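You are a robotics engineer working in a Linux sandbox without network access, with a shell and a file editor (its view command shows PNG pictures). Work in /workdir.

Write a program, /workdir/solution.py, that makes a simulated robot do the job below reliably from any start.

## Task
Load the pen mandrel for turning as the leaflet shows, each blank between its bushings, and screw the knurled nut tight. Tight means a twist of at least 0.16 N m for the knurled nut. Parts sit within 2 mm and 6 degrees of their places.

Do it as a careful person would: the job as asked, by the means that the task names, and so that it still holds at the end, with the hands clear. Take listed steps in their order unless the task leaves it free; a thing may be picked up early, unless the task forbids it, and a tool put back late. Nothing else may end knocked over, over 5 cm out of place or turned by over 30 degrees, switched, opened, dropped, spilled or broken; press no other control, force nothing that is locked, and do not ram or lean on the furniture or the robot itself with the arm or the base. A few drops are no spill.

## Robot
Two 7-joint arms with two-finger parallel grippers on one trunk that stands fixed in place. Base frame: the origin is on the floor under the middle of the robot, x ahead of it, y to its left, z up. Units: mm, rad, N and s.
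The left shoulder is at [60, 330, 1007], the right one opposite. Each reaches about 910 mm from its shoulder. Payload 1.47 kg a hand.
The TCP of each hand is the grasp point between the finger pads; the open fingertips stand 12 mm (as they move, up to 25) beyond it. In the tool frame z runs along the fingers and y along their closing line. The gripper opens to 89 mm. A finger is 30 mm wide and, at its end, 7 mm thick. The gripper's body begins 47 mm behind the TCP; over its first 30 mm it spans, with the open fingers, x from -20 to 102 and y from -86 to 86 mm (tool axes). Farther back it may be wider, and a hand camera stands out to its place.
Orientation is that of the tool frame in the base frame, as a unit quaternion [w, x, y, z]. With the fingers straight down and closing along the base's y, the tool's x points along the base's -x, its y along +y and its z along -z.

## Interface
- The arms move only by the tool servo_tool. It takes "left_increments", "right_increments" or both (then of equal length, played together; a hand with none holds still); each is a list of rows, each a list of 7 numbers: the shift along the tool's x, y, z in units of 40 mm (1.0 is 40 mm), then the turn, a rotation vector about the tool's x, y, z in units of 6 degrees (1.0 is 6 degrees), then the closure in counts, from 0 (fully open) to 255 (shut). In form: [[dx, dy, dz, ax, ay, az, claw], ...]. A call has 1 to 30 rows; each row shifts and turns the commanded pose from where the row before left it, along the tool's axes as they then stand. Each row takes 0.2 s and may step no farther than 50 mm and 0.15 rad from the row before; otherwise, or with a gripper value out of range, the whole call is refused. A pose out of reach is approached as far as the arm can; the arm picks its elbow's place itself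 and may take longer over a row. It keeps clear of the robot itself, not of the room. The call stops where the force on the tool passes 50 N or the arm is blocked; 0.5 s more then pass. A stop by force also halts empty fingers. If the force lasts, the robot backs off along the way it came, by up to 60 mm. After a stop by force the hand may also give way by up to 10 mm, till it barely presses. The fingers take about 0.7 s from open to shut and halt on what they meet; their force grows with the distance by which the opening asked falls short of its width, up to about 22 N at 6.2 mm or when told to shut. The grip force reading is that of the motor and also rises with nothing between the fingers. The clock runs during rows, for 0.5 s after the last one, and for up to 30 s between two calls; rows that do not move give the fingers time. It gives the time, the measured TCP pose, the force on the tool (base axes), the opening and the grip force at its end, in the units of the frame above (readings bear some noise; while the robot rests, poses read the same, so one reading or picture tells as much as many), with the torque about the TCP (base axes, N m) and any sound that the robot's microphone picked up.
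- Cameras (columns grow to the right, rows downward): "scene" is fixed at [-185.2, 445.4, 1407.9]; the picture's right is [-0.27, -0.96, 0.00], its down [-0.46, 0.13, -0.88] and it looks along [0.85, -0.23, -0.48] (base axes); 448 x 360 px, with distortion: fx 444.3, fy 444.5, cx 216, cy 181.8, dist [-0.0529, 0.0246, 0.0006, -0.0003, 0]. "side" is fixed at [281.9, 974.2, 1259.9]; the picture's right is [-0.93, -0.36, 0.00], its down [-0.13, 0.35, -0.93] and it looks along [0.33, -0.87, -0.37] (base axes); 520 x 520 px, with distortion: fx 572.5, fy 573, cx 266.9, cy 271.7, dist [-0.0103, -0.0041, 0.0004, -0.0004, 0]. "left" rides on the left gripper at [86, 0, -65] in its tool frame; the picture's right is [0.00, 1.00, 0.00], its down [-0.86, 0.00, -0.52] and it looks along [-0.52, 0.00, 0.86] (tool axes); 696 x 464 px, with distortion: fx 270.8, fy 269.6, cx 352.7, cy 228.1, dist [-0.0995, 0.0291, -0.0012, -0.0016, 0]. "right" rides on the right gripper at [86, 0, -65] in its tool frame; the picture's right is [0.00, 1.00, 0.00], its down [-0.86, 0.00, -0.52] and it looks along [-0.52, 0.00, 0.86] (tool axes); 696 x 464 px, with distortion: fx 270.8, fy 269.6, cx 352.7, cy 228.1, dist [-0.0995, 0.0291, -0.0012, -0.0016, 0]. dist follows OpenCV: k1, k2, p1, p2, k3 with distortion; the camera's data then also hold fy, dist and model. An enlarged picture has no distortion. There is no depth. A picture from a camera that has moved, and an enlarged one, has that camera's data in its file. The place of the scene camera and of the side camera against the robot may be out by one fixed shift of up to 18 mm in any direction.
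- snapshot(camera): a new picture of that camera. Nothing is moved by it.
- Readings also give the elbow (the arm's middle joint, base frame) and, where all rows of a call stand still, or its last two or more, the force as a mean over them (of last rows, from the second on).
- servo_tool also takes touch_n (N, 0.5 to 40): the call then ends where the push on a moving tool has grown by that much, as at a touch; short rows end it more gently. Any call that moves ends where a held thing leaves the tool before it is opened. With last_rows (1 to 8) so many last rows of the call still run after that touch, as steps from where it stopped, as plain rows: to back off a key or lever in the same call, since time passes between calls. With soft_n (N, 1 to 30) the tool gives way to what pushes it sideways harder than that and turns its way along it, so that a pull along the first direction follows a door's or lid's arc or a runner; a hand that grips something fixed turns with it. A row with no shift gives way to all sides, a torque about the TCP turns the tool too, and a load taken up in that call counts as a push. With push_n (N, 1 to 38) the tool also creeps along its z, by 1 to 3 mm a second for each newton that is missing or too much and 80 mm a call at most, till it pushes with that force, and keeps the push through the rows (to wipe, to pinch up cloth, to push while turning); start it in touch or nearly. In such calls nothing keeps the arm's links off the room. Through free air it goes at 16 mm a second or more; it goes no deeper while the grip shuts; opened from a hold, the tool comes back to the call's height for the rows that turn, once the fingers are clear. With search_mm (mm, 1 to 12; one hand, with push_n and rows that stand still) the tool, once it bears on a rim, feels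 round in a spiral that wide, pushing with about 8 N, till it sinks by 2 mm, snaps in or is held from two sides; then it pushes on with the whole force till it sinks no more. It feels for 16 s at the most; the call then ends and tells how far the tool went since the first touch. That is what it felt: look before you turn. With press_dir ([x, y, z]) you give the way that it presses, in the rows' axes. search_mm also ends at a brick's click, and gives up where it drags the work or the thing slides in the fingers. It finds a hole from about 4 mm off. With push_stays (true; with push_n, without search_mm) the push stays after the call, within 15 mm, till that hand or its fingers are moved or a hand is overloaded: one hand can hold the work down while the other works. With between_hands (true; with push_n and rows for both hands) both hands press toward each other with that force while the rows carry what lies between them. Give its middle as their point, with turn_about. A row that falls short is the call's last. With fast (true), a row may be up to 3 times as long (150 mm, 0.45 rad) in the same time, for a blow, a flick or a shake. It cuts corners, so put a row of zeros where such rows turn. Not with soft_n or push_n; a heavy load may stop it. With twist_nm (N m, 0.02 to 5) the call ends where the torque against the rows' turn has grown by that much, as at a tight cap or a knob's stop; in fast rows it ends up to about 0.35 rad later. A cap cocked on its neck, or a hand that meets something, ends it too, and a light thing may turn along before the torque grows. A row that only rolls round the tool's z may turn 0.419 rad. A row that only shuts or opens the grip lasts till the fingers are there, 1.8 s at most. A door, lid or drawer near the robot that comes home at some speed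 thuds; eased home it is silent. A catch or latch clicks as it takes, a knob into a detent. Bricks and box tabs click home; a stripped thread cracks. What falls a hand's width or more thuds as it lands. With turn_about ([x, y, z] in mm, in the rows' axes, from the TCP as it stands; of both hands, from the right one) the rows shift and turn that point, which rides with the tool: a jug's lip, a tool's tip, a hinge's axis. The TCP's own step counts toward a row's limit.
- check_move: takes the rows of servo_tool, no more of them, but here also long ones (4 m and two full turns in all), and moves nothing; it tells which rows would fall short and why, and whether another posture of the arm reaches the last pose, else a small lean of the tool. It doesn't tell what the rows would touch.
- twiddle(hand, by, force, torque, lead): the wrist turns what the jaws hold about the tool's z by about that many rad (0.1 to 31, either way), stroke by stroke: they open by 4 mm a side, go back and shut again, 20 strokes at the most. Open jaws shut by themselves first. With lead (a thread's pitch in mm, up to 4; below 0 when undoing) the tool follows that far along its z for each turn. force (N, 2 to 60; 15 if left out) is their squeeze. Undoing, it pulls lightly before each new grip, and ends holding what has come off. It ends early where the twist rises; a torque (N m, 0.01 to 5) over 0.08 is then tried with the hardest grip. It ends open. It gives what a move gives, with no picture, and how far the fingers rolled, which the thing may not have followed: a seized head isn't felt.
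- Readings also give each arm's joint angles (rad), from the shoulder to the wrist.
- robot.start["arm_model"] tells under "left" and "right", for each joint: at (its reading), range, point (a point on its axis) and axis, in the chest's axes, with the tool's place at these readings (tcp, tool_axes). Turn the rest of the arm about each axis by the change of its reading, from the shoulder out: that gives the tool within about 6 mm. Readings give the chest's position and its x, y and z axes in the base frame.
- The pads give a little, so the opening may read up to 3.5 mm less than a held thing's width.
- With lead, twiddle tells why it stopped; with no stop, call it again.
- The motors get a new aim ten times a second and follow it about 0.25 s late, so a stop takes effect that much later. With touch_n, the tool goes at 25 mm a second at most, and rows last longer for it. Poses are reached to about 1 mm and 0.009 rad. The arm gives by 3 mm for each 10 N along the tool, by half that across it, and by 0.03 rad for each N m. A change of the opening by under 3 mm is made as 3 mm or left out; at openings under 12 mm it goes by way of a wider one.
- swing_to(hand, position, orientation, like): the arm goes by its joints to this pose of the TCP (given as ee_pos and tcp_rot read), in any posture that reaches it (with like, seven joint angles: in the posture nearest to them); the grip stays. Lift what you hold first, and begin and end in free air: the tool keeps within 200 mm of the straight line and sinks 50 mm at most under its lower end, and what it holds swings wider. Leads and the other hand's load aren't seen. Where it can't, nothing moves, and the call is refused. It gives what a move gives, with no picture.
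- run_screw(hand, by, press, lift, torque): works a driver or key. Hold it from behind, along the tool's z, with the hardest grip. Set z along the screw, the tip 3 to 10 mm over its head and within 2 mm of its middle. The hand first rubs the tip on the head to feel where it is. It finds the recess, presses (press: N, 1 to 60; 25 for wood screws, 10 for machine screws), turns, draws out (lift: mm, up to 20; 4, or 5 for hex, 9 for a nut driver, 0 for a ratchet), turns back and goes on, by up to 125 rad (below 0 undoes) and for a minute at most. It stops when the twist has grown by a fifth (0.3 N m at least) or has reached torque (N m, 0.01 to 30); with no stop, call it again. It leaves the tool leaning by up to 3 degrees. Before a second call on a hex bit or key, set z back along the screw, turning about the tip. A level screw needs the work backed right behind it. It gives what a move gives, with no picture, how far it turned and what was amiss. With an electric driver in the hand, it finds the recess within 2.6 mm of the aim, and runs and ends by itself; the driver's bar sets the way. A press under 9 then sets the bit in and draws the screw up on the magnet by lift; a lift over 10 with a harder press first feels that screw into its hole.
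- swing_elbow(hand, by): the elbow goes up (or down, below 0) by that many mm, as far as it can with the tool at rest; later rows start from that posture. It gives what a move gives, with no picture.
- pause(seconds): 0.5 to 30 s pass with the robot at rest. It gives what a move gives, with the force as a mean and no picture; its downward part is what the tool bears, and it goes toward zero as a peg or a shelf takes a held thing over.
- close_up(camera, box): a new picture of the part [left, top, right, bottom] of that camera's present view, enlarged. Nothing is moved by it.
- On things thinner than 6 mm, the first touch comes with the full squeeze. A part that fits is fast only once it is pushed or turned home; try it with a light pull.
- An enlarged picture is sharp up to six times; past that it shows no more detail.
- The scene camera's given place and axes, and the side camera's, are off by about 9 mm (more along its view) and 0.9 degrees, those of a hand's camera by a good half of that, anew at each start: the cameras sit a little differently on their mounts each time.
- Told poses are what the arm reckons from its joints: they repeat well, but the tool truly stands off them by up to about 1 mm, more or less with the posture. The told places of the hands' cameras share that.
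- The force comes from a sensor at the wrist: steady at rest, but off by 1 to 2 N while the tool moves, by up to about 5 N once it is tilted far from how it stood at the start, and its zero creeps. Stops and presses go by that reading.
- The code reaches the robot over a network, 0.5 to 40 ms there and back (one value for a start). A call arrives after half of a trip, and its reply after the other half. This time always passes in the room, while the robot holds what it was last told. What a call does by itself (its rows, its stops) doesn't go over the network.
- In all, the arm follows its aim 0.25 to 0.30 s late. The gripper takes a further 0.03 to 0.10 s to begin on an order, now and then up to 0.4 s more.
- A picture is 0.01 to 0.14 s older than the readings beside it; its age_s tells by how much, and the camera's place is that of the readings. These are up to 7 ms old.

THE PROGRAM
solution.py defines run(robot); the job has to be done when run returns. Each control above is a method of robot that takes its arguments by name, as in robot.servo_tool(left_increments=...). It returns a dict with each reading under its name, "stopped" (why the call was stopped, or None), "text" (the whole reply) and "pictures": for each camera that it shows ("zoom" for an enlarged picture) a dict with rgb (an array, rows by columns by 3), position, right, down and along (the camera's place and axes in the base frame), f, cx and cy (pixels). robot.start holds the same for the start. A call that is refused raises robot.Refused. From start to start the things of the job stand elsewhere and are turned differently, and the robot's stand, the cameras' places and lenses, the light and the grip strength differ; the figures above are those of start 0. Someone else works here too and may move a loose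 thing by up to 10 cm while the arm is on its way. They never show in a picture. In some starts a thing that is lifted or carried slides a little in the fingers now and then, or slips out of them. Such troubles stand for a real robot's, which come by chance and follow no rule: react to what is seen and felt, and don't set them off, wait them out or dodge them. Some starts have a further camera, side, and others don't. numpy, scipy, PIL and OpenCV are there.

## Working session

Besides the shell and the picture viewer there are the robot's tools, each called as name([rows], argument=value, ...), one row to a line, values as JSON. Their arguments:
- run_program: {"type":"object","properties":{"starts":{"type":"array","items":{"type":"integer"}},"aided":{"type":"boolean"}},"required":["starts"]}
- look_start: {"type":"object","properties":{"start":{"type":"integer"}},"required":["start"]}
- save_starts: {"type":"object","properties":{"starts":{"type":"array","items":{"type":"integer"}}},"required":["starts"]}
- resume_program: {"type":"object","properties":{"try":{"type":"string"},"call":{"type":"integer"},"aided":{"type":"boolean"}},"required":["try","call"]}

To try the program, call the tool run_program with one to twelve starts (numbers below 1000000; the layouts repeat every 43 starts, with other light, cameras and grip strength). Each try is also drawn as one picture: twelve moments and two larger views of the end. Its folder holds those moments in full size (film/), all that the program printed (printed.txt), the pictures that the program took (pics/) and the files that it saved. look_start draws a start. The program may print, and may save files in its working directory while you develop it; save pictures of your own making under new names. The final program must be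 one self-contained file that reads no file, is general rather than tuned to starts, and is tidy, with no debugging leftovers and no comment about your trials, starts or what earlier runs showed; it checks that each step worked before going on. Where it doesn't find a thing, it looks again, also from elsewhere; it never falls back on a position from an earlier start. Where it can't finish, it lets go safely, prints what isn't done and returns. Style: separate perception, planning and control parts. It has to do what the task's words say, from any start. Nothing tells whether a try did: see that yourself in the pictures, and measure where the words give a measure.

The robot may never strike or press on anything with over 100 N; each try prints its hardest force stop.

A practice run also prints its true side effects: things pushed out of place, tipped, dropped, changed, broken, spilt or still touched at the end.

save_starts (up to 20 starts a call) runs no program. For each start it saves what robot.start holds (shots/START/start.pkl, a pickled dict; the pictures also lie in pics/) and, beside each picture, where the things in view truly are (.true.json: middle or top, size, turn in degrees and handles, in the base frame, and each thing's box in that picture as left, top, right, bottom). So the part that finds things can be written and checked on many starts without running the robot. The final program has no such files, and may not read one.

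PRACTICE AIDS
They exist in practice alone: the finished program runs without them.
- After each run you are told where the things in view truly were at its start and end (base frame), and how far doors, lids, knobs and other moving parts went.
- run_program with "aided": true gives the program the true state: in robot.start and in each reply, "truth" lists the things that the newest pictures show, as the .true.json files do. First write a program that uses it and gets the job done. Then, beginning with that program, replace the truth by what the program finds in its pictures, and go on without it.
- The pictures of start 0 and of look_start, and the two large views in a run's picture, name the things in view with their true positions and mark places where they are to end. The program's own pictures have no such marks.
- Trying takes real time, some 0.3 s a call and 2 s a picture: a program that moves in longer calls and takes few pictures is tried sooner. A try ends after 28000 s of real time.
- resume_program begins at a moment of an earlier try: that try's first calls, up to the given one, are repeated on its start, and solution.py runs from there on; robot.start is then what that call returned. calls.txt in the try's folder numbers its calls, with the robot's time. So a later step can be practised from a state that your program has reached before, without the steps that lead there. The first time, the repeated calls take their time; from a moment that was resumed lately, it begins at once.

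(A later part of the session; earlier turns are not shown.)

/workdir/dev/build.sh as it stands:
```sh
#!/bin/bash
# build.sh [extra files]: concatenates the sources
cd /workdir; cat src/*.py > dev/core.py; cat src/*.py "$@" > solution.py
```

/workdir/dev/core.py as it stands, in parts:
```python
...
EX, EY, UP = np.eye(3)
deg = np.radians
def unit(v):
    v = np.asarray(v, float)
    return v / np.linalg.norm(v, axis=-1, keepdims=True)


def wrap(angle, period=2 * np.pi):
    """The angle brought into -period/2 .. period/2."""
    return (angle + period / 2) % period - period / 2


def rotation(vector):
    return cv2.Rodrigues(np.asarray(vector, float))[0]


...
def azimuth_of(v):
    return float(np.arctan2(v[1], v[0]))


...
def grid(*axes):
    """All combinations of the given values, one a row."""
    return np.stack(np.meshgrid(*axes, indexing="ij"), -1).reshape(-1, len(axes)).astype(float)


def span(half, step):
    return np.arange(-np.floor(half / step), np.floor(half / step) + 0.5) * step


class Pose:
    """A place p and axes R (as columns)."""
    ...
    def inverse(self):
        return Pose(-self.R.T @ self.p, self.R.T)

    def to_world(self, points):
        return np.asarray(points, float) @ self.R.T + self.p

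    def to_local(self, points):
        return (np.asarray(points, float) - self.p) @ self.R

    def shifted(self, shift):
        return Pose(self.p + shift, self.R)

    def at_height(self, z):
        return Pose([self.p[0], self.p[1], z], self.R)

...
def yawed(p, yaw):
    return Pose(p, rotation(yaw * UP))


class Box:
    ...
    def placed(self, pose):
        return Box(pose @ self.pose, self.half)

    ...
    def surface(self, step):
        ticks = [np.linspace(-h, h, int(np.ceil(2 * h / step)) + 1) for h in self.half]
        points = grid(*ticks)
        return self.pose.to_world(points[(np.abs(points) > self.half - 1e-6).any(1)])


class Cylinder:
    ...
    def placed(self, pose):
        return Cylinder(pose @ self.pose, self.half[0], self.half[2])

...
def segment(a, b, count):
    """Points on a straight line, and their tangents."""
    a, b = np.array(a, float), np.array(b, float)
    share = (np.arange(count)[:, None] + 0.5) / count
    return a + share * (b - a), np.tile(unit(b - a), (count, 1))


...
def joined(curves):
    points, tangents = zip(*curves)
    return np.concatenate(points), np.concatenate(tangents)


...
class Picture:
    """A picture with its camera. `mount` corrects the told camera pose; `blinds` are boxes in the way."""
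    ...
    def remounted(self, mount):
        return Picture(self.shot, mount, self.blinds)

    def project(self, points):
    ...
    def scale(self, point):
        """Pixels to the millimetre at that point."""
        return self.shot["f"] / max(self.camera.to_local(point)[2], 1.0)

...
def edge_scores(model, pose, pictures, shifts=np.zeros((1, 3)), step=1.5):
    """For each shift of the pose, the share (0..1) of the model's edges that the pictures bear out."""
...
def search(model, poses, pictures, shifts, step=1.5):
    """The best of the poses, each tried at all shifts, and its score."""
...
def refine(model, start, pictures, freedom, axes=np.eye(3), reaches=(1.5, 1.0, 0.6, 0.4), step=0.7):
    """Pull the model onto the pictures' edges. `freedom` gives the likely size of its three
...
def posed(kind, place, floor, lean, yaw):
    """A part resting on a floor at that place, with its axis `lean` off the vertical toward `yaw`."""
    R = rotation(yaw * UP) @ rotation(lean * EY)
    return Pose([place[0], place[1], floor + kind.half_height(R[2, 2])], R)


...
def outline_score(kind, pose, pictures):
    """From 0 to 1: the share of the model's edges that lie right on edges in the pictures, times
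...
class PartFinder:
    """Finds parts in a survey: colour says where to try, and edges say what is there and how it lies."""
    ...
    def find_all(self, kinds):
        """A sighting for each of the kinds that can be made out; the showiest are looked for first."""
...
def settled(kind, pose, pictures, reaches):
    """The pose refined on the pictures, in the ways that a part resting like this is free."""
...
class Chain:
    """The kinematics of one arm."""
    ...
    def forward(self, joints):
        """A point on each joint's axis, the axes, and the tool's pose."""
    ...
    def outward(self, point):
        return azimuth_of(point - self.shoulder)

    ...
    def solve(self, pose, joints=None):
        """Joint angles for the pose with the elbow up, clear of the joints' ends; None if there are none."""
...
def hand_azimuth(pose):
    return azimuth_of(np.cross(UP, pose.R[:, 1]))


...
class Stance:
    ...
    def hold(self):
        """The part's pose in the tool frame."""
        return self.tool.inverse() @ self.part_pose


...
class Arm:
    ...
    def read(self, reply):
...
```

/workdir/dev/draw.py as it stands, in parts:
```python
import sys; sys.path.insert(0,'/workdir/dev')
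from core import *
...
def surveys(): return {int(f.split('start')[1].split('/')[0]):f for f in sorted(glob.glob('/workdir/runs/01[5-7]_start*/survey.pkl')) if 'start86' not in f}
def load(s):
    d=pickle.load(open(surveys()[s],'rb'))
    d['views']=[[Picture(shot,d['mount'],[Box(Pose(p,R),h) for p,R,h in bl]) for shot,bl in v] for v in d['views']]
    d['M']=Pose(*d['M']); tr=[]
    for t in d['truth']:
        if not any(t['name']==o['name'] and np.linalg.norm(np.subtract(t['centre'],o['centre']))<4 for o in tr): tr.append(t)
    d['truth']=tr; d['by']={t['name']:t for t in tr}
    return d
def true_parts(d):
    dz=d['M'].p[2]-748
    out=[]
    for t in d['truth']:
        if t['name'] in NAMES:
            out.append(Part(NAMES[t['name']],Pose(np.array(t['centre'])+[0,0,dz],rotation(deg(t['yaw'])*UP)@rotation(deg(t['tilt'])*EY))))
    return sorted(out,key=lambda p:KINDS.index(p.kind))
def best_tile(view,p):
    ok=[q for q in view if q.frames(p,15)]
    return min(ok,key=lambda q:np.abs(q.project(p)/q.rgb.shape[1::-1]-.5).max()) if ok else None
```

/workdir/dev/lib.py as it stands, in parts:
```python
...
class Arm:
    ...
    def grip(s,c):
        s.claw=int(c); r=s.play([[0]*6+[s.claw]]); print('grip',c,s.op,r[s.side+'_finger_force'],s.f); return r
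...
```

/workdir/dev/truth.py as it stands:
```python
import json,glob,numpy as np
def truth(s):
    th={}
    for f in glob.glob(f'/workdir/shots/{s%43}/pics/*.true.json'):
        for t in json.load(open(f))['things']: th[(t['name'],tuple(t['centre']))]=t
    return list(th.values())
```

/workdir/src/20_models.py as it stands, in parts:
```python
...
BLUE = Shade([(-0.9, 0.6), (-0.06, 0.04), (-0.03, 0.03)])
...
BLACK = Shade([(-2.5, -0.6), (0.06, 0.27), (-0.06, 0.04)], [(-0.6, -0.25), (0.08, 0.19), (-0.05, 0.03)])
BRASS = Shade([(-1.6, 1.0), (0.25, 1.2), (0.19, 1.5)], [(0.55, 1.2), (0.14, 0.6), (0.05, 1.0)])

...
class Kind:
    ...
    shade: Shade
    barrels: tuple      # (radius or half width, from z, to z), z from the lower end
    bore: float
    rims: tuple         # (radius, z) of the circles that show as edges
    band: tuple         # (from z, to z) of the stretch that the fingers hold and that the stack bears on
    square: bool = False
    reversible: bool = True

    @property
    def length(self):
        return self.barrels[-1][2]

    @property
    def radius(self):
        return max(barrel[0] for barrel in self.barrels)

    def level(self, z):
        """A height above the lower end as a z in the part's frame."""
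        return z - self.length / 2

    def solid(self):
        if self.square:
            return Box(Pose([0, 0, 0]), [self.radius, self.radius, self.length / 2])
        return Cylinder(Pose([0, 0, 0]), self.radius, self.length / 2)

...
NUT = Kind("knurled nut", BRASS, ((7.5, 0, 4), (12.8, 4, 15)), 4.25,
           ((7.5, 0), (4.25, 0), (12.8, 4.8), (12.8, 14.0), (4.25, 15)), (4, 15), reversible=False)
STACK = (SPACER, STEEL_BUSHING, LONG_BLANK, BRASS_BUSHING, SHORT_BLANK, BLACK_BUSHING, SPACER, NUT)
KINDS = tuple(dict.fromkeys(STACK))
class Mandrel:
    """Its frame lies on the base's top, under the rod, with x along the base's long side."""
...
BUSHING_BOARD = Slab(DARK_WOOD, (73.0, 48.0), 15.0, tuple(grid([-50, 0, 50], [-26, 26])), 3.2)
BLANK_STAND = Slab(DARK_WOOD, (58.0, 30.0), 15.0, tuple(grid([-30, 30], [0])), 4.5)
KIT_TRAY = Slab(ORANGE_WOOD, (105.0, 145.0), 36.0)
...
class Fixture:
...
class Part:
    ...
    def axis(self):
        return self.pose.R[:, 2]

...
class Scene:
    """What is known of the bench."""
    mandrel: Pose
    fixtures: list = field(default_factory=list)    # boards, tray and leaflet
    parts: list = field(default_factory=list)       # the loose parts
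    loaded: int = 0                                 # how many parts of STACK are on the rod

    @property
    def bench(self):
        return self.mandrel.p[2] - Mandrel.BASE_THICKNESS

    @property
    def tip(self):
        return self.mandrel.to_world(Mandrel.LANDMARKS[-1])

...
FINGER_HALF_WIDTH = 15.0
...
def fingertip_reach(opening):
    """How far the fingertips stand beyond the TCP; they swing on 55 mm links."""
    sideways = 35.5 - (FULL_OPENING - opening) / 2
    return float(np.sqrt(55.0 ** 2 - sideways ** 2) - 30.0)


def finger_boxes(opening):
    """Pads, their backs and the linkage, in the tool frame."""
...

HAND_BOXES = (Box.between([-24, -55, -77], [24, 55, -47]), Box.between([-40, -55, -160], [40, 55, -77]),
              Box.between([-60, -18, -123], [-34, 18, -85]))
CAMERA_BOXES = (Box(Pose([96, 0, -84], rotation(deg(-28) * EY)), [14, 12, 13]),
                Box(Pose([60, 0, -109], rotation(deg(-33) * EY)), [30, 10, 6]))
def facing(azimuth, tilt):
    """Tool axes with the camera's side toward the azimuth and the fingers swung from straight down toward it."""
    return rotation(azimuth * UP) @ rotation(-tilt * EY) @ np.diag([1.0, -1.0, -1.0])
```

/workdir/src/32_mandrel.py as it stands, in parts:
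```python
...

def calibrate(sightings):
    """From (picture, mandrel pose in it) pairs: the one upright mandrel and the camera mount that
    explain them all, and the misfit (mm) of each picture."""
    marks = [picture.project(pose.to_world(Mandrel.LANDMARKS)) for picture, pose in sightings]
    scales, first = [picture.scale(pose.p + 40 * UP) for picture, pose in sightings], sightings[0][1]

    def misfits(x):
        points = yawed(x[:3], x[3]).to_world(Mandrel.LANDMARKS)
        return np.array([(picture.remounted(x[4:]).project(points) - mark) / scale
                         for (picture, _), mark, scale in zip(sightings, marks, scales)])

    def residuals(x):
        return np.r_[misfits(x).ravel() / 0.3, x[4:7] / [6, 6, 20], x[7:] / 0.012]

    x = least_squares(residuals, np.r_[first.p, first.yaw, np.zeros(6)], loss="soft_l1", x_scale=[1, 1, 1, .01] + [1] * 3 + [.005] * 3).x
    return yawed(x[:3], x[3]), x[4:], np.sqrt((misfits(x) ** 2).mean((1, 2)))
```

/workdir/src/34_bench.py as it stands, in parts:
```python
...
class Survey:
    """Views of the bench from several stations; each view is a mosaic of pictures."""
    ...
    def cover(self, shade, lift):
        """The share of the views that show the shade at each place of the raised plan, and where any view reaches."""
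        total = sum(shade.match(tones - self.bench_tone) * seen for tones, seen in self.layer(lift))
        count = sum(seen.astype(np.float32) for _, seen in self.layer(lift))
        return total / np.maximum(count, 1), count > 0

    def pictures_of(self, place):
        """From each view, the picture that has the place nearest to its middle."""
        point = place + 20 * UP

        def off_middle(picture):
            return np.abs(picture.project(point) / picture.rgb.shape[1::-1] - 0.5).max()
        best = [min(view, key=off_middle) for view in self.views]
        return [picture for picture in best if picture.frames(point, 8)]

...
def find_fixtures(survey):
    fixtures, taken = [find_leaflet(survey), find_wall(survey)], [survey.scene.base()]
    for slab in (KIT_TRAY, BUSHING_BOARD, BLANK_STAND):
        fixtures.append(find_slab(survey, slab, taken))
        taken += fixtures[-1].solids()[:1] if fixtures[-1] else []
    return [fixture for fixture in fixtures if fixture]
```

View /workdir/v/a.png

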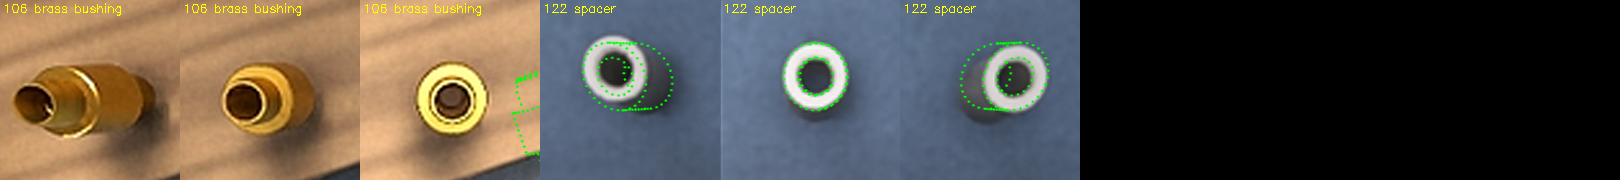

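```bash
cd /workdir && python - <<'E'
p='/workdir/src/20_models.py'; s=open(p).read()
s=s.replace("[(0.55, 1.2), (0.14, 0.6), (0.05, 1.0)])","[(0.55, 1.2), (0.14, 0.22), (0.05, 1.0)])")
s=s.replace('''HAND_BOXES = (''','''class Fingers:
    """The edges of the fingers that the hand's camera sees at that opening, in the tool frame."""

    def __init__(self, opening):
        self.gap, self.tip = opening / 2, fingertip_reach(opening)
        self.landmarks = grid([-FINGER_HALF_WIDTH, FINGER_HALF_WIDTH], [0], [self.tip])

    def edges(self, eye, step):
        lines = (((15, 6.7, -37), (15, 6.7, -3), 24), ((14.5, 2.2, -0.9), (14.5, 6, -0.9), 8), ((11, 0, -0.3), (-11, 0, -0.3), 16),
                 ((-15.9, 0, -4), (-15.9, 0, -34), 16), ((15, 2.2, -38.6), (15, 6, -38.6), 8))
        origin = np.array([0, self.gap, self.tip])
        return joined(segment((origin + a) * [1, side, 1], (origin + b) * [1, side, 1], count) for a, b, count in lines for side in (-1, 1))


HAND_BOXES = (''')
open(p,'w').write(s)
p='/workdir/src/32_mandrel.py'; s=open(p).read()
a=s.index("def calibrate")
s=s[:a]+'''def fit_fingers(picture, fingers, tool):
    """The tool's pose as the picture shows it, and how well."""
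    axes = picture.camera.R
    pose, _ = search(fingers, [tool], [picture], grid(span(6, 0.3), span(6, 0.3), span(8, 1.0)) @ axes.T)
    pose = refine(fingers, pose, [picture], [2, 2, 2, 0.002, 0.002, 0.005], axes, reaches=(0.8, 0.5, 0.3))
    return pose, edge_scores(fingers, pose, [picture])[0]


def calibrate(sightings, anchors=()):
    """The one upright mandrel and the camera mount that explain all (picture, mandrel pose in it)
    pairs, and all anchors: (picture, known points, their pixels)."""
    marks = [picture.project(pose.to_world(Mandrel.LANDMARKS)) for picture, pose in sightings]
    first = sightings[0][1]

    def misfit(picture, mount, points, pixels):
        return (picture.remounted(mount).project(points) - pixels).ravel() / picture.scale(points.mean(0))

    def residuals(x):
        points = yawed(x[:3], x[3]).to_world(Mandrel.LANDMARKS)
        return np.concatenate([misfit(picture, x[4:], points, pixels) / 0.3 for (picture, _), pixels in zip(sightings, marks)]
                              + [misfit(picture, x[4:], known, pixels) / 0.12 for picture, known, pixels in anchors]
                              + [x[4:7] / [6, 6, 20], x[7:] / 0.012])

    x = least_squares(residuals, np.r_[first.p, first.yaw, np.zeros(6)], loss="soft_l1", x_scale=[1, 1, 1, .01] + [1] * 3 + [.005] * 3).x
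    return yawed(x[:3], x[3]), x[4:]

'''
open(p,'w').write(s)
E
cat > dev/t_cal.py <<'E'
import sys,time; sys.path.insert(0,'/workdir/dev')
from draw import *
for s in surveys():
    d=load(s)
    if 'F' not in d: continue
    sg=[(Picture(shot),Pose(p,R)) for shot,p,R in d['cal'][-1]]
    M0,m0=calibrate(sg)
    shot,p,R,o=d['F']; T=Pose(p,R); f=Fingers(50); pic=Picture(shot,m0); pose,sc=fit_fingers(pic,f,T)
    M1,m1=calibrate(sg,[(pic,T.to_world(f.landmarks),pic.project(pose.to_world(f.landmarks)))])
    out=f'{s} {sc:.2f} dM {M1.p-M0.p} z {M1.p[2]:.1f} dmount {(m1-m0)[:3]} {np.degrees(m1-m0)[3:]}'
    for M,m in ((M0,m0),(M1,m1)):
        views=[[q.remounted(m) for q in v] for v in d['views']]; E=[]; S=[]
        for pt in true_parts(d):
            if abs(pt.axis[2])<.99: continue
            pics=[q for q in (best_tile(v,pt.pose.p) for v in views) if q]
            g=pt.pose.shifted((M.p[2]-d['M'].p[2])*UP); g,_=search(pt.kind,[g],pics,grid(span(5,.7),span(5,.7),[0])); g=settled(pt.kind,g,pics,(1.5,1,.8))
            E.append((g.p-pt.pose.p)[:2]); S.append(outline_score(pt.kind,g,pics))
        out+=f' | {np.mean(E,0)} {np.mean(S):.2f}'
    print(out)
E
bash dev/build.sh; python dev/t_cal.py
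```

```text
106 0.83 dM [0.13 0.08 0.04] z 749.0 dmount [-0.43 -0.85  0.34] [-0.11  0.06  0.03] | [-1.35  0.  ] 0.54 | [-1.21 -0.05] 0.56
107 0.83 dM [0.03 0.   0.07] z 746.9 dmount [ 0.06 -0.2   0.13] [-0.02 -0.01 -0.01] | [-0.18  0.29] 0.58 | [-0.16  0.3 ] 0.58
113 0.83 dM [ 0.1  -0.06  0.01] z 746.3 dmount [ 0.29 -0.65  0.29] [-0.08 -0.04 -0.03] | [-1.61 -0.25] 0.41 | [-1.67 -0.13] 0.39
117 0.86 dM [ 0.03 -0.05  0.1 ] z 745.7 dmount [ 0.35 -0.16  0.16] [-0.02 -0.05 -0.02] | [-0.61 -0.01] 0.53 | [-0.6  -0.09] 0.53
122 0.84 dM [-0.04 -0.13 -0.47] z 744.6 dmount [ 1.78  1.19 -0.2 ] [ 0.16 -0.26 -0.04] | [1.32 0.93] 0.36 | [1.18 0.62] 0.35
123 0.43 dM [-398.41  -49.95 -496.54] z 744.0 dmount [  0.42  64.87 699.86] [1.05 0.44 0.03] | [ 1.25 -0.78] 0.07 | [0.16 1.45] 0.25
124 0.10 dM [-409.51  -46.69 -506.9 ] z 746.3 dmount [ -0.23 227.44 691.4 ] [ 0.41  0.22 -0.13] | [0.19 1.95] 0.07 | [0.7  0.01] 0.42
125 0.85 dM [0.01 0.02 0.07] z 745.9 dmount [-0.15 -0.05  0.11] [-0.    0.02  0.  ] | [-0.06  0.19] 0.47 | [-0.04  0.18] 0.47
126 0.86 dM [0.   0.01 0.04] z 748.5 dmount [-0.03  0.04  0.14] [0.01 0.   0.01] | [-0.23  0.28] 0.51 | [-0.29  0.24] 0.51
127 0.78 dM [ 0.    0.08 -0.01] z 747.9 dmount [-0.93  0.13  0.05] [0.02 0.13 0.05] | [ 0.44 -0.47] 0.44 | [ 0.63 -0.56] 0.46
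128 0.77 dM [ 0.09 -0.09  0.17] z 749.7 dmount [ 1.29 -0.01  0.15] [ 0.01 -0.18 -0.05] | [0.73 1.17] 0.44 | [0.64 1.37] 0.45
130 0.84 dM [ 0.03  0.06 -0.02] z 747.3 dmount [-0.21 -0.18  0.25] [-0.02  0.03  0.01] | [-0.93 -0.01] 0.48 | [-0.83 -0.01] 0.47
```

```bash
cd /workdir && python - <<'E'
p='/workdir/src/32_mandrel.py'; s=open(p).read()
a=s.index("def calibrate")
s=s[:a]+'''def calibrate(sightings, anchors=()):
    """The one upright mandrel and the camera mount that explain all sightings, (picture, mandrel
    pose in it), and all anchors, (picture, known points, where they show in it)."""
    first = sightings[0][1]

    def misfit(picture, mount, points, seen):
        return (picture.remounted(mount).project(points) - picture.project(seen)).ravel() / picture.scale(seen.mean(0))

    def residuals(x):
        points = yawed(x[:3], x[3]).to_world(Mandrel.LANDMARKS)
        return np.concatenate([misfit(picture, x[4:], points, pose.to_world(Mandrel.LANDMARKS)) / 0.3 for picture, pose in sightings]
                              + [misfit(picture, x[4:], known, seen) / 0.12 for picture, known, seen in anchors]
                              + [x[4:7] / [6, 6, 20], x[7:] / 0.012])

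    x = least_squares(residuals, np.r_[first.p, first.yaw, np.zeros(6)], loss="soft_l1", x_scale=[1, 1, 1, .01] + [1] * 3 + [.005] * 3).x
    return yawed(x[:3], x[3]), x[4:]

'''
open(p,'w').write(s)
E
cat > /tmp/a.py <<'E'
import sys,time; sys.path.insert(0,'/workdir/dev')
from draw import *
for s in surveys():
    d=load(s)
    if 'F' not in d: continue
    sg=[(Picture(shot),Pose(p,R)) for shot,p,R in d['cal'][-1]]
    M0,m0=calibrate(sg)
    shot,p,R,o=d['F']; T=Pose(p,R); f=Fingers(50); pic=Picture(shot,m0); pose,sc=fit_fingers(pic,f,T)
    off=pic.camera.R.T@(pose.p-T.p)
    print(s,d['side'],o,len(sg),off,round(M0.p[2]-748,1),round(M0.p[2]-748+off[2],1),m0[:3], shot['f'])
E
bash dev/build.sh; python /tmp/a.py
```

```text
106 right 49.9 6 [ 0.43  0.2  -3.23] 1.0 -2.2 [-0.37 -6.51 -4.11] 541.1
107 left 50.0 6 [-0.1  -0.04 -1.23] -1.2 -2.4 [-3.45 -1.1   6.42] 541.1
113 left 50.0 6 [-0.22  0.45 -1.68] -1.7 -3.4 [-2.38  2.56  8.58] 544.7
117 left 50.2 6 [-0.31  0.02 -1.27] -2.4 -3.7 [ 2.23  5.3  -6.06] 550.4
122 left 50.0 6 [-1.61 -1.01 -0.19] -3.0 -3.2 [-2.44 -5.84 -0.2 ] 538.8
123 right 49.9 5 [-0.08 -0.14 -2.71] -0.2 -2.9 [  1.51  -3.34 -16.51] 546.3
124 right 49.9 6 [-0.05 -0.35 -2.29] -1.1 -3.4 [  0.5   -2.04 -10.69] 545.6
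125 left 50.0 6 [ 0.14 -0.2  -1.27] -2.2 -3.5 [ 3.28 -0.93  2.85] 544.5
126 right 50.0 6 [ 0.07 -0.43 -2.41] 0.4 -2.0 [-1.66  0.74 -0.27] 546.0
127 right 49.9 6 [ 1.3  -0.85 -2.44] -0.1 -2.5 [-4.17 -5.07  3.34] 538.3
128 right 49.9 6 [-1.32 -0.41 -2.26] 1.5 -0.7 [-0.11 -1.67 -7.98] 546.0
130 right 50.0 6 [ 0.27 -0.29 -2.28] -0.7 -3.0 [ 3.6  -4.61  4.22] 541.5
```

```bash
cd /workdir && python - <<'E'
p='/workdir/src/20_models.py'; s=open(p).read()
s=s.replace('''        self.gap, self.tip = opening / 2, fingertip_reach(opening)
        self.landmarks = grid([-FINGER_HALF_WIDTH, FINGER_HALF_WIDTH], [0], [self.tip])
''','''        self.gap, self.tip = opening / 2 + 0.65, fingertip_reach(opening)
        self.landmarks = grid([-FINGER_HALF_WIDTH, FINGER_HALF_WIDTH], [-self.gap, self.gap], [self.tip])
''')
open(p,'w').write(s)
E
sed -i 's/pic.project(pose.to_world(f.landmarks)))/pose.to_world(f.landmarks))/' dev/t_cal.py; sed -i 's|known, seen) / 0.12|known, seen) / 0.18|' src/32_mandrel.py; bash dev/build.sh; python dev/t_cal.py; cat dev/t_plan.py; python - <<'E'
import pickle
d=pickle.load(open('/workdir/shots/0/start.pkl','rb')); print(d['arm_model']['left']['range'],d['arm_model']['right']['range'])
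E
```

```text
106 0.65 dM [0.16 0.09 0.1 ] z 749.1 dmount [-0.33 -1.44  0.77] [-0.18  0.05  0.02] | [-1.35  0.  ] 0.54 | [-1.19 -0.07] 0.56
107 0.64 dM [ 0.01  0.02 -0.05] z 746.7 dmount [-0.07 -0.22 -0.34] [-0.04  0.01  0.01] | [-0.18  0.29] 0.57 | [-0.22  0.34] 0.57
113 0.65 dM [ 0.08 -0.03 -0.11] z 746.2 dmount [ 0.09 -0.64 -0.08] [-0.09 -0.01 -0.  ] | [-1.61 -0.25] 0.41 | [-1.59 -0.14] 0.40
117 0.78 dM [ 0.04 -0.04  0.02] z 745.6 dmount [ 0.2  -0.38 -0.03] [-0.05 -0.03 -0.03] | [-0.61 -0.01] 0.53 | [-0.68 -0.01] 0.53
122 0.69 dM [-0.01 -0.15 -0.21] z 744.8 dmount [ 1.37  0.29 -0.48] [ 0.04 -0.19 -0.04] | [1.33 0.92] 0.36 | [1.3  0.57] 0.35
123 0.74 dM [0.09 0.14 0.2 ] z 748.0 dmount [ 0.14 -0.81  0.73] [-0.1  -0.03 -0.06] | [-0.69  0.18] 0.53 | [-0.86  0.16] 0.49
124 0.66 dM [ 0.    0.   -0.07] z 746.8 dmount [-0.12 -0.07 -0.16] [-0.01  0.02  0.01] | [ 0.42 -0.1 ] 0.52 | [ 0.42 -0.08] 0.52
125 0.68 dM [-0.02  0.03 -0.05] z 745.8 dmount [-0.2  -0.01 -0.39] [-0.01  0.03  0.01] | [-0.06  0.18] 0.46 | [-0.12  0.23] 0.45
126 0.72 dM [ 0.01 -0.01  0.06] z 748.5 dmount [-0.1  -0.13  0.25] [-0.02  0.02 -0.01] | [-0.23  0.29] 0.51 | [-0.34  0.23] 0.50
127 0.65 dM [ 0.04  0.1  -0.04] z 747.9 dmount [-1.18 -0.02  0.06] [0.   0.17 0.05] | [ 0.44 -0.47] 0.44 | [ 0.61 -0.79] 0.44
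128 0.64 dM [ 0.05 -0.11  0.09] z 749.6 dmount [ 1.36  0.11 -0.2 ] [ 0.01 -0.19 -0.05] | [0.73 1.17] 0.44 | [0.61 1.36] 0.45
130 0.65 dM [ 0.02  0.08 -0.11] z 747.2 dmount [-0.37 -0.21 -0.01] [-0.03  0.05  0.02] | [-0.93 -0.01] 0.48 | [-0.84 -0.  ] 0.46
import sys,pickle,time; sys.path.insert(0,'/workdir/dev')
from core import *
from truth import truth
np.set_printoptions(suppress=True,precision=1,linewidth=150)
NAMES={'spacer':SPACER,'steel bushing':STEEL_BUSHING,'long pen blank':LONG_BLANK,'brass bushing':BRASS_BUSHING,'short pen blank':SHORT_BLANK,'black bushing':BLACK_BUSHING,'knurled nut':NUT}
for s in map(int,sys.argv[1:]):
    st=pickle.load(open(f'/workdir/shots/{s}/start.pkl','rb'))
    g=spot_mandrel([Picture(p) for p in st['pictures'].values()],(650,0),450,750)[0]
    side='left' if g.p[1]>0 else 'right'
    ch=Chain(st['arm_model'][side],st['chest position'],st['chest axes'])
    sc=Scene(g.at_height(750))
    for t in truth(s):
        if t['name'] in NAMES: sc.parts.append(Part(NAMES[t['name']],Pose(t['centre'],rotation(deg(t['yaw'])*UP)@rotation(deg(t['tilt']%180)*EY))))
    pl=Planner(ch,sc)
    for i,k in enumerate(STACK):
        t0=time.time(); sc.loaded=i
        part=[p for p in sc.parts if p.kind is k][0]
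        r=pl.best_pair(part,(0.0,) if k is NUT else tuple(pl.THREADING_TILTS),pl.threading)
        if r is None: print(s,k.name,'NONE')
        else:
            a,b=r; print(s,f'{k.name:14} tilt {np.degrees(a.grip.tilt):.0f} ahead {a.grip.ahead} up {a.grip.up} contact {a.grip.contact} open {a.opening} az {np.degrees(hand_azimuth(a.tool)):.0f} cost {a.cost:.1f} | az {np.degrees(hand_azimuth(b.tool)):.0f} slide {b.part_pose.p[2]-sc.seat(i).p[2]:.0f} cost {b.cost:.1f}  t {time.time()-t0:.1f}')
        sc.parts.remove(part)
[[-3.05433, 3.05433], [-2.02458, 2.05949], [-3.05433, 3.05433], [-0.05236, 3.15905], [-3.05433, 3.05433], [-1.65806, 3.10669], [-3.05433, 3.05433]] [[-3.05433, 3.05433], [-2.02458, 2.05949], [-3.05433, 3.05433], [-0.05236, 3.15905], [-3.05433, 3.05433], [-1.65806, 3.10669], [-3.05433, 3.05433]]
```

```bash
cd /workdir && python - <<'E'
p='/workdir/src/20_models.py'; s=open(p).read()
s=s.replace('''opening / 2 + 0.65, fingertip''','''opening / 2, fingertip''').replace("[-self.gap, self.gap], [self.tip])","[0], [self.tip])")
s=s.replace('''    loaded: int = 0    ''','''    bare: np.ndarray = None                         # places where the bench is bare
    loaded: int = 0    ''')
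s=s.replace('''    def solid(self):
        return self.kind.solid().placed(self.pose)
''','''    @property
    def lean(self):
        return float(np.arccos(np.clip(self.axis[2], -1, 1)))

    def solid(self):
        return self.kind.solid().placed(self.pose)
''')
open(p,'w').write(s)
p='/workdir/src/32_mandrel.py'; s=open(p).read()
s=s.replace("known, seen) / 0.18","known, seen) / 0.12")
open(p,'w').write(s)
E
cat > src/42_grips.py <<'E'

# ======================================================================================
# Planning: clearances and grips
# ======================================================================================

LEAST_CLEARANCE = 1.2
GOOD_CLEARANCE = 5.0
RELEASE_PLAY = 8.0      # how much wider than a part the fingers open to let go of it
FLIP = Pose([0, 0, 0], rotation(np.pi * EX))


@lru_cache(maxsize=None)
def hand_spheres(opening):
    """The hand as groups of points in the tool frame, each with the room that it needs; the pads come first."""
    pads, backs = finger_boxes(opening)[0::4], [box for k, box in enumerate(finger_boxes(opening)) if k % 4]
    groups = [(pads, 3.5, 0.0), (backs, 5.0, 1.0), (CAMERA_BOXES, 5.0, 2.0), (HAND_BOXES, 8.0, 5.0)]
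    return [(np.vstack([box.surface(step) for box in boxes]), room) for boxes, step, room in groups]


def clearance(points, radii, solids):
    """The least gap between the spheres and the solids, counted up to twice a good one."""
    middle, least = points.mean(0), 2 * GOOD_CLEARANCE
    size = np.linalg.norm(points - middle, axis=1).max() + np.max(radii)
    for solid in solids:
        if solid.distance(middle) - size < least:
            least = min(least, float((solid.distance(points) - radii).min()))
    return least


def hand_clearance(pose, opening, solids):
    return min(clearance(pose.to_world(points), room, solids) for points, room in hand_spheres(round(opening)))


def arm_clearance(chain, joints, solids):
    """Of the wrist and the forearm, taken as chains of spheres."""
    points, _, tool = chain.forward(joints)
    flange = tool.to_world(np.linspace([0, 0, -185], [0, 0, -275], 4))
    wrist, forearm = np.linspace(flange[2], points[5], 3), np.linspace(points[5], points[3], 9)
    return clearance(np.vstack([flange, wrist, forearm]), np.r_[[55] * 4, [72] * 12], solids)


@dataclass(frozen=True)
class Grip:
    """How the fingers hold an upright band of that width and length: their tilt, and how far
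    ahead of its axis and above its lower end their corner stands."""
    width: float
    length: float
    tilt: float
    ahead: float
    up: float

    @cached_property
    def tool(self):
        """The tool's pose in a frame at the band's middle, with the camera's side toward x."""
        R = facing(0, self.tilt)
        return Pose([self.ahead, 0, self.up - self.length / 2] - R @ [-FINGER_HALF_WIDTH, 0, fingertip_reach(self.width)], R)

    @cached_property
    def contact(self):
        """The length of band that lies between the pads even if the aim is a little off."""
        heights = np.arange(0.25, self.length, 0.5) - self.length / 2
        local = self.tool.to_local(np.stack([grid([miss], [0], heights) for miss in (-1.5, 1.5)]))
        on_pads = (np.abs(local[..., 0]) < FINGER_HALF_WIDTH) & (np.abs(local[..., 2] - fingertip_reach(self.width) + 19) < 19)
        return 0.5 * on_pads.sum(1).min()

    @cached_property
    def cost(self):
        wanted, foot = (18.0, 16.0) if self.length > 30 else (min(9.0, self.length - 2.5), 2.5)
        off_centre = abs(self.ahead + FINGER_HALF_WIDTH) if self.tilt < deg(10) else 0.0
        return 0.8 * max(0.0, wanted - self.contact) + 0.1 * abs(self.up - foot) + 0.02 * abs(self.ahead) + 0.1 * off_centre


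@lru_cache(maxsize=None)
def grips(width, length, tilt):
    """The sound grips at that tilt, best first."""
    ups = np.arange(-4.0, 40.0, 4.0) if length > 30 else np.r_[-24:0:2.0, 0.5:8:1.0]
    every = (Grip(width, length, tilt, ahead, up) for ahead, up in grid(np.arange(-27.0, 13.0, 1.5), ups))
    return sorted((grip for grip in every if grip.contact >= (12 if length > 30 else 5)), key=lambda grip: grip.cost)


@dataclass
class Handle:
    """A stretch of a part that the fingers can close on: its frame has x toward the camera's side."""
    part: Part
    frame: Pose
    width: float
    length: float


def handles(part, spin_step=deg(15)):
    """The ways to close on the part across its band."""
    kind, found = part.kind, []
    middle = part.pose @ Pose(kind.level(np.mean(kind.band)) * UP)
    for frame, held in ((middle, part), (middle @ FLIP, Part(kind, part.pose @ FLIP) if kind.reversible else part)):
        if kind.square:
            spins = deg([0, 90, 180, 270])
        elif abs(part.axis[2]) > 0.99:
            spins = np.arange(0, 2 * np.pi, spin_step)
        else:
            spins = azimuth_of(frame.R[2]) + np.pi + deg([0, -15, 15, 180, 165, 195])
        found += [Handle(held, frame @ yawed([0, 0, 0], spin), 2 * kind.radius, kind.band[1] - kind.band[0]) for spin in spins]
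    return found


def end_handles(part):
    """The ways to close on the two ends of a lying part."""
    kind, across = part.kind, unit(np.cross(part.axis, UP) + 1e-9)
    face = 2 * min(kind.barrels[0][0], kind.barrels[-1][0])
    return [Handle(part, Pose(part.pose.p, np.stack([side * across, side * part.axis, np.cross(across, part.axis)], 1)), kind.length, face)
            for side in (-1, 1) if abs(part.axis[2]) < 0.6]

E
cat > src/44_planner.py <<'E'

# ======================================================================================
# Planning: taking a part and bringing it somewhere
# ======================================================================================

@dataclass
class Hold:
    """A part between the fingers: its pose in the tool frame, and its width there."""
    kind: Kind
    pose: Pose
    width: float

    def tool_for(self, part_pose):
        return part_pose @ self.pose.inverse()


@dataclass
class Stance:
    """A tool pose at a part, and the way down to it from above."""
    hold: Hold
    tool: Pose
    opening: float
    cost: float
    drop: float = 0.0           # how far the part is still to go when let go here
    overhead: Pose = None
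    joints: np.ndarray = None   # those of the overhead pose

    @property
    def part_pose(self):
        return self.tool @ self.hold.pose


@dataclass
class Transfer:
    taking: Stance
    placing: Stance
    threads: bool   # onto the rod, not to a better place on the bench

    @property
    def cost(self):
        return self.taking.cost + self.placing.cost


class Planner:
    """Finds how to take a part and where to bring it, for one arm and the scene as it is known."""
    THREADING_TILTS = tuple(deg([45, 50, 56, 62, 70, 80, 90]))
    OTHER_TILTS = tuple(deg([0, 25, 45, 56, 62, 70, 80, 90]))
    SLIDES = (0, 3, 6, 10, 15, 20, 30, 45, 60)     # heights over its seat from which a part may be let slide
    DROPS = (0, 1.5, 3, 5)                         # the same over the bench
    STRAINED = 11.0                                # the cost above which a part is first brought to a better place

    def __init__(self, chain, scene):
        self.chain, self.scene = chain, scene

    def travel_height(self, kind=None):
        return self.scene.tip[2] + (120 if kind and kind.square else 95)

    def posture(self, pose):
        """Joint angles for a pose high over the bench that keep the arm off the room; None if there are none."""
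        joints = self.chain.solve(pose)
        return joints if joints is not None and arm_clearance(self.chain, joints, self.scene.solids()) > 5 else None

    def awkwardness(self, tool):
        return 0.6 * abs(wrap(hand_azimuth(tool) - self.chain.outward(tool.p)))

    def reach(self, stance, solids):
        """Adds the way down to the stance, and its cost; False if the arm cannot follow it."""
        overhead = stance.tool.at_height(self.travel_height(stance.hold.kind))
        path = [self.chain.solve(overhead)]
        for pose in (stance.tool.at_height((overhead.p[2] + stance.tool.p[2]) / 2), stance.tool):
            path.append(None if path[-1] is None else self.chain.solve(pose, path[-1]))
        if path[-1] is None or any(arm_clearance(self.chain, joints, solids) < 5 for joints in path):
            return False
        travel = np.abs(np.diff(path, axis=0)).sum(0)
        if travel.max() > 1.3 or any(hand_clearance(stance.tool.shifted(lift * UP), stance.opening, solids) < 0 for lift in (20, 45, 75, 110)):
            return False
        stance.overhead, stance.joints = overhead, path[0]
        stance.cost += 2.0 * max(0.0, travel[4] - 0.7) + 2.0 * max(0.0, 0.7 - path[-1][3])
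        return True

    def cheapest(self, stances, solids):
        """Of the stances, the cheapest that the arm can reach; None if there is none."""
        best = None
        for stance in sorted(stances, key=lambda stance: stance.cost):
            if best and stance.cost >= best.cost:
                break
            if self.reach(stance, solids) and not (best and best.cost <= stance.cost):
                best = stance
        return best

    # ---- taking

    def takings(self, handle, tilt, solids):
        """Stances in which the hand fits round the handle at that tilt."""
        near = [solid for solid in solids if solid.distance(handle.frame.p) < 45 + handle.width / 2]
        options, stances = grips(handle.width, handle.length, tilt), []
        R = handle.frame.R @ options[0].tool.R
        places, costs = handle.frame.to_world([grip.tool.p for grip in options]), np.array([grip.cost for grip in options])
        for play in (16.0, 11.0, 7.0):
            opening = handle.width + play
            pads = np.vstack([box.surface(7.5) for box in finger_boxes(opening)[0::4]]) @ R.T
            for count in (8, len(options)):
                room = np.min([solid.distance(pads + places[:count, None]).min(1) for solid in near], axis=0)
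                fitting = np.where(room > LEAST_CLEARANCE, costs[:count] + 1.5 * np.maximum(0, 2.4 - room), np.inf)
                if fitting.min() < costs[min(count, len(costs) - 1)] + 0.3:
                    break
            tool = Pose(places[fitting.argmin()], R)
            room = hand_clearance(tool.shifted(2.5 * UP), opening, solids) if np.isfinite(fitting.min()) else -np.inf
            if room > LEAST_CLEARANCE:
                cost = fitting.min() + 0.25 * (16 - play) + 1.2 * max(0, GOOD_CLEARANCE - room) + self.awkwardness(tool)
                stances.append(Stance(Hold(handle.part.kind, tool.inverse() @ handle.part.pose, handle.width), tool, opening, cost))
                if room > GOOD_CLEARANCE - 1:
                    break
        return stances

    def best_pair(self, part, part_handles, tilts, placing):
        """The cheapest (taking, placing) stances that share a hold; None if there are none."""
        solids, ways, goals, best = self.scene.solids(without=part), [], {}, (np.inf, None)
        for handle in part_handles:
            for tilt in tilts:
                options = grips(handle.width, handle.length, tilt)
                tool = handle.frame @ options[0].tool
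                if tool.R[2, 2] < -0.4 and abs(tool.R[2, 1]) < 0.35 and tool.R[2, 0] > -0.62:
                    ways.append((options[0].cost + self.awkwardness(tool), handle, tilt))
        for bound, handle, tilt in sorted(ways, key=lambda way: way[0]):
            if bound >= best[0]:
                break
            for taking in self.takings(handle, tilt, solids):
                if taking.cost >= best[0]:
                    continue
                key = tuple(np.round(np.r_[taking.hold.pose.p, taking.hold.pose.R[:, 2]], 2))
                if key not in goals:
                    goals[key] = placing(taking.hold, solids)
                goal = goals[key]
                if goal and taking.cost + goal.cost < best[0] and self.reach(taking, solids) and taking.cost + goal.cost < best[0]:
                    best = (taking.cost + goal.cost, (taking, goal))
        return best[1]

    # ---- placing

    def lowered(self, hold, target, drops, solids):
        """The lowest stance, of those `drops` over the target, in which the hand has room to let go; None if there is none."""
        tool, opening = hold.tool_for(target), hold.width + RELEASE_PLAY
        if tool.R[2, 2] > 0.1 or tool.R[2, 0] < -0.65 or self.awkwardness(tool) > 0.6 * deg(155):
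            return None
        for drop in drops:
            lifted = tool.shifted(drop * UP)
            if all(hand_clearance(lifted, gap, solids) > LEAST_CLEARANCE for gap in (opening, hold.width)):
                return Stance(hold, lifted, opening, self.awkwardness(tool), drop)
        return None

    def threading(self, hold, solids, spins=None):
        """The best stance in which to let go of the held part on the rod; None if there is none."""
        kind, seat, stances = hold.kind, self.scene.seat(self.scene.loaded), []
        on_rod = self.scene.tip[2] - (seat.p[2] - kind.length / 2)
        slides = [slide for slide in self.SLIDES if slide <= (3 if kind.square else on_rod - 7)]
        if spins is None:
            spins = deg([0, 90, 180, 270] if kind.square else np.arange(0, 360, 30))
        for spin in spins:
            stance = self.lowered(hold, seat @ yawed([0, 0, 0], spin), slides, solids)
            if stance and self.awkwardness(stance.tool) < 0.6 * deg(125):
                stance.cost += 0.08 * stance.drop
                stances.append(stance)
        return self.cheapest(stances, solids)

    def roomy_places(self, solids, count=3):
        """Places on the bare bench, well within reach, with the most room round them."""
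        places = self.scene.bare
        room = np.min([solid.distance(places + 10 * UP) for solid in solids[1:]], axis=0)
        distance = np.hypot(*(places - self.chain.shoulder)[:, :2].T)
        merit, found = np.minimum(room, 90) - 0.25 * np.abs(distance - 570) - 1000 * (room < 35), []
        while len(found) < count and merit.max() > -500:
            found.append(places[merit.argmax()])
            merit[np.linalg.norm(places - found[-1], axis=1) < 80] = -np.inf
        return found

    def setting_down(self, hold, solids, lean):
        """The best stance in which to leave the held part on the bench at that lean; None if there is none."""
        kind, bench = hold.kind, self.scene.bench
        roll = azimuth_of(hold.pose.R[1]) - np.pi / 2 if abs(hold.pose.R[1, 2]) < 0.7 else azimuth_of(-hold.pose.R[2])
        for place in self.roomy_places(solids):
            stances = []
            for yaw, half_turn in grid(np.arange(0, 2 * np.pi, deg(30)), [0, np.pi] if lean else [0]):
                target = posed(kind, place, bench, lean, yaw) @ yawed([0, 0, 0], half_turn - roll)
                stance = self.lowered(hold, target, self.DROPS, solids)
                if stance:
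                    next_turn = abs(wrap(yaw - self.chain.outward(place))) if lean and not kind.reversible else 0.0
                    stance.cost += 0.8 * stance.drop + 0.8 * next_turn
                    stances.append(stance)
            best = self.cheapest(stances, solids)
            if best or not stances:
                return best
        return None

    def transfer(self, part):
        """Onto the rod if that can be done in one go, else a step toward it; None if the part cannot be taken."""
        def plan(part_handles, tilts, lean=None):
            placing = self.threading if lean is None else lambda hold, solids: self.setting_down(hold, solids, lean)
            pair = self.best_pair(part, part_handles, tilts, placing)
            return pair and Transfer(*pair, threads=lean is None)

        direct = plan(handles(part), (0.0,) if part.kind is NUT else self.THREADING_TILTS)
        if direct and direct.cost < self.STRAINED:
            return direct
        for detour in (lambda: plan(handles(part), self.OTHER_TILTS, 0.0),
                       lambda: plan(handles(part) + end_handles(part), self.OTHER_TILTS, np.pi / 2)):
            transfer = detour()
            if transfer and not (direct and direct.cost < transfer.cost + 4):
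                return transfer
        return direct

E
python - <<'E'
p='/workdir/src/34_bench.py'; s=open(p).read()
s=s.replace('''    def pictures_of(self, place):''','''    def bare_places(self):
        """Places with nothing but bench for some way round."""
        bare = ndimage.distance_transform_edt(self.cover(BLUE, 0)[0] > 0.3) * self.plan.step > 40
        return self.plan.points[::8, ::8][bare[::8, ::8]]

    def pictures_of(self, place):''')
open(p,'w').write(s)
E
cat > dev/scenes.py <<'E'
import sys,time; sys.path.insert(0,'/workdir/dev')
from draw import *
S={}
for s in surveys():
    d=load(s); sc=Scene(d['M']); sv=Survey(d['views'],sc); sc.fixtures=find_fixtures(sv); sc.bare=sv.bare_places()
    sc.parts=[f.part for f in PartFinder(sv).find_all(STACK)]
    models=[BUSHING_BOARD,BLANK_STAND,KIT_TRAY,Leaflet,Wall]
    S[s]=dict(M=(sc.mandrel.p,sc.mandrel.R),side=d['side'],bare=sc.bare,fx=[(models.index(f.model),f.pose.p,f.pose.R) for f in sc.fixtures],parts=[(KINDS.index(p.kind),p.pose.p,p.pose.R) for p in sc.parts])
pickle.dump(S,open('/workdir/dev/scenes.pkl','wb'))
E
cat >> dev/draw.py <<'E'
def scene(s):
    d=pickle.load(open('/workdir/dev/scenes.pkl','rb'))[s]; models=[BUSHING_BOARD,BLANK_STAND,KIT_TRAY,Leaflet,Wall]
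    sc=Scene(Pose(*d['M']),[Fixture(models[i],Pose(p,R)) for i,p,R in d['fx']],[Part(KINDS[i],Pose(p,R)) for i,p,R in d['parts']],d['bare'])
    st=pickle.load(open(f'/workdir/shots/{s%43}/start.pkl','rb'))
    return Planner(Chain(st['arm_model'][d['side']],st['chest position'],st['chest axes']),sc)
def describe(pl,t):
    if not t: return 'NONE'
    def st(a): return f"tilt {np.degrees(np.arctan2(a.tool.R[2,0],-a.tool.R[2,2])):.0f} az {np.degrees(wrap(hand_azimuth(a.tool)-pl.chain.outward(a.tool.p))):.0f} c {a.cost:.1f}"
    return f"{st(t.taking)} w {t.taking.hold.width:.0f}+{t.taking.opening-t.taking.hold.width:.0f} -> {'rod' if t.threads else 'bench lean %.0f'%np.degrees(Part(None,t.placing.part_pose).lean)} {st(t.placing)} drop {t.placing.drop}"
E
cat > dev/t_plan.py <<'E'
import sys,time; sys.path.insert(0,'/workdir/dev')
from draw import *
verbose='-v' in sys.argv
for s in ([int(a) for a in sys.argv[1:] if a!='-v'] or surveys()):
    pl=scene(s); sc=pl.scene; out=f'{s}'; t0=time.time()
    for i,k in enumerate(STACK):
        sc.loaded=i
        for n in range(4):
            part=[p for p in sc.parts if p.kind is k][0]
            t=pl.transfer(part)
            if verbose or not t or not t.threads or t.cost>8: print('   ',s,k.name,describe(pl,t))
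            if not t or t.threads: break
            part.pose=t.placing.part_pose.shifted(-t.placing.drop*UP)
        out+=f' {t.cost:.1f}/{t.placing.drop}' if t else ' NONE'
        sc.parts.remove(part)
    print(out,f'{time.time()-t0:.0f}s',flush=True)
E
bash dev/build.sh; python dev/scenes.py; python dev/t_plan.py -v 89 129
```

```text
    89 spacer tilt 56 az 90 c 1.6 w 15+16 -> rod tilt 56 az -44 c 0.5 drop 0
    89 steel bushing tilt 62 az -103 c 2.0 w 14+16 -> rod tilt 62 az 2 c 0.0 drop 0
    89 long blank tilt -20 az 161 c 1.7 w 22+16 -> rod tilt 70 az -44 c 0.5 drop 0
    89 brass bushing tilt 62 az -67 c 0.8 w 17+16 -> rod tilt 62 az -13 c 0.1 drop 0
    89 short blank tilt 45 az -10 c 0.1 w 22+16 -> rod tilt 45 az -43 c 0.5 drop 0
    89 black bushing tilt 45 az -1 c 0.1 w 16+16 -> rod tilt 45 az -13 c 0.1 drop 0
    89 spacer tilt 56 az 37 c 0.4 w 15+16 -> rod tilt 56 az -13 c 0.1 drop 0
    89 knurled nut tilt -0 az -5 c 0.3 w 26+16 -> rod tilt -0 az -13 c 0.1 drop 0
89 2.1/0 2.0/0 2.2/0 1.0/0 0.6/0 0.2/0 0.6/0 0.5/0 10s
    129 spacer tilt 56 az 72 c 0.8 w 15+16 -> rod tilt 56 az -44 c 0.5 drop 0
    129 steel bushing tilt 45 az -64 c 1.5 w 14+16 -> rod tilt 45 az 2 c 2.4 drop 30
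    129 long blank NONE
    129 brass bushing tilt 45 az 1 c 0.1 w 17+16 -> rod tilt 45 az -28 c 0.3 drop 0
    129 short blank tilt 45 az -5 c 0.0 w 22+16 -> rod tilt 45 az -44 c 0.5 drop 0
    129 black bushing tilt 45 az 52 c 0.6 w 16+16 -> rod tilt 45 az 2 c 0.0 drop 0
    129 spacer tilt 45 az 3 c 0.0 w 15+16 -> rod tilt 45 az -13 c 0.1 drop 0
    129 knurled nut tilt -0 az -27 c 0.6 w 26+16 -> rod tilt -0 az -13 c 0.1 drop 0
129 1.2/0 3.9/30 NONE 0.4/0 0.5/0 0.7/0 0.2/0 0.7/0 16s
```

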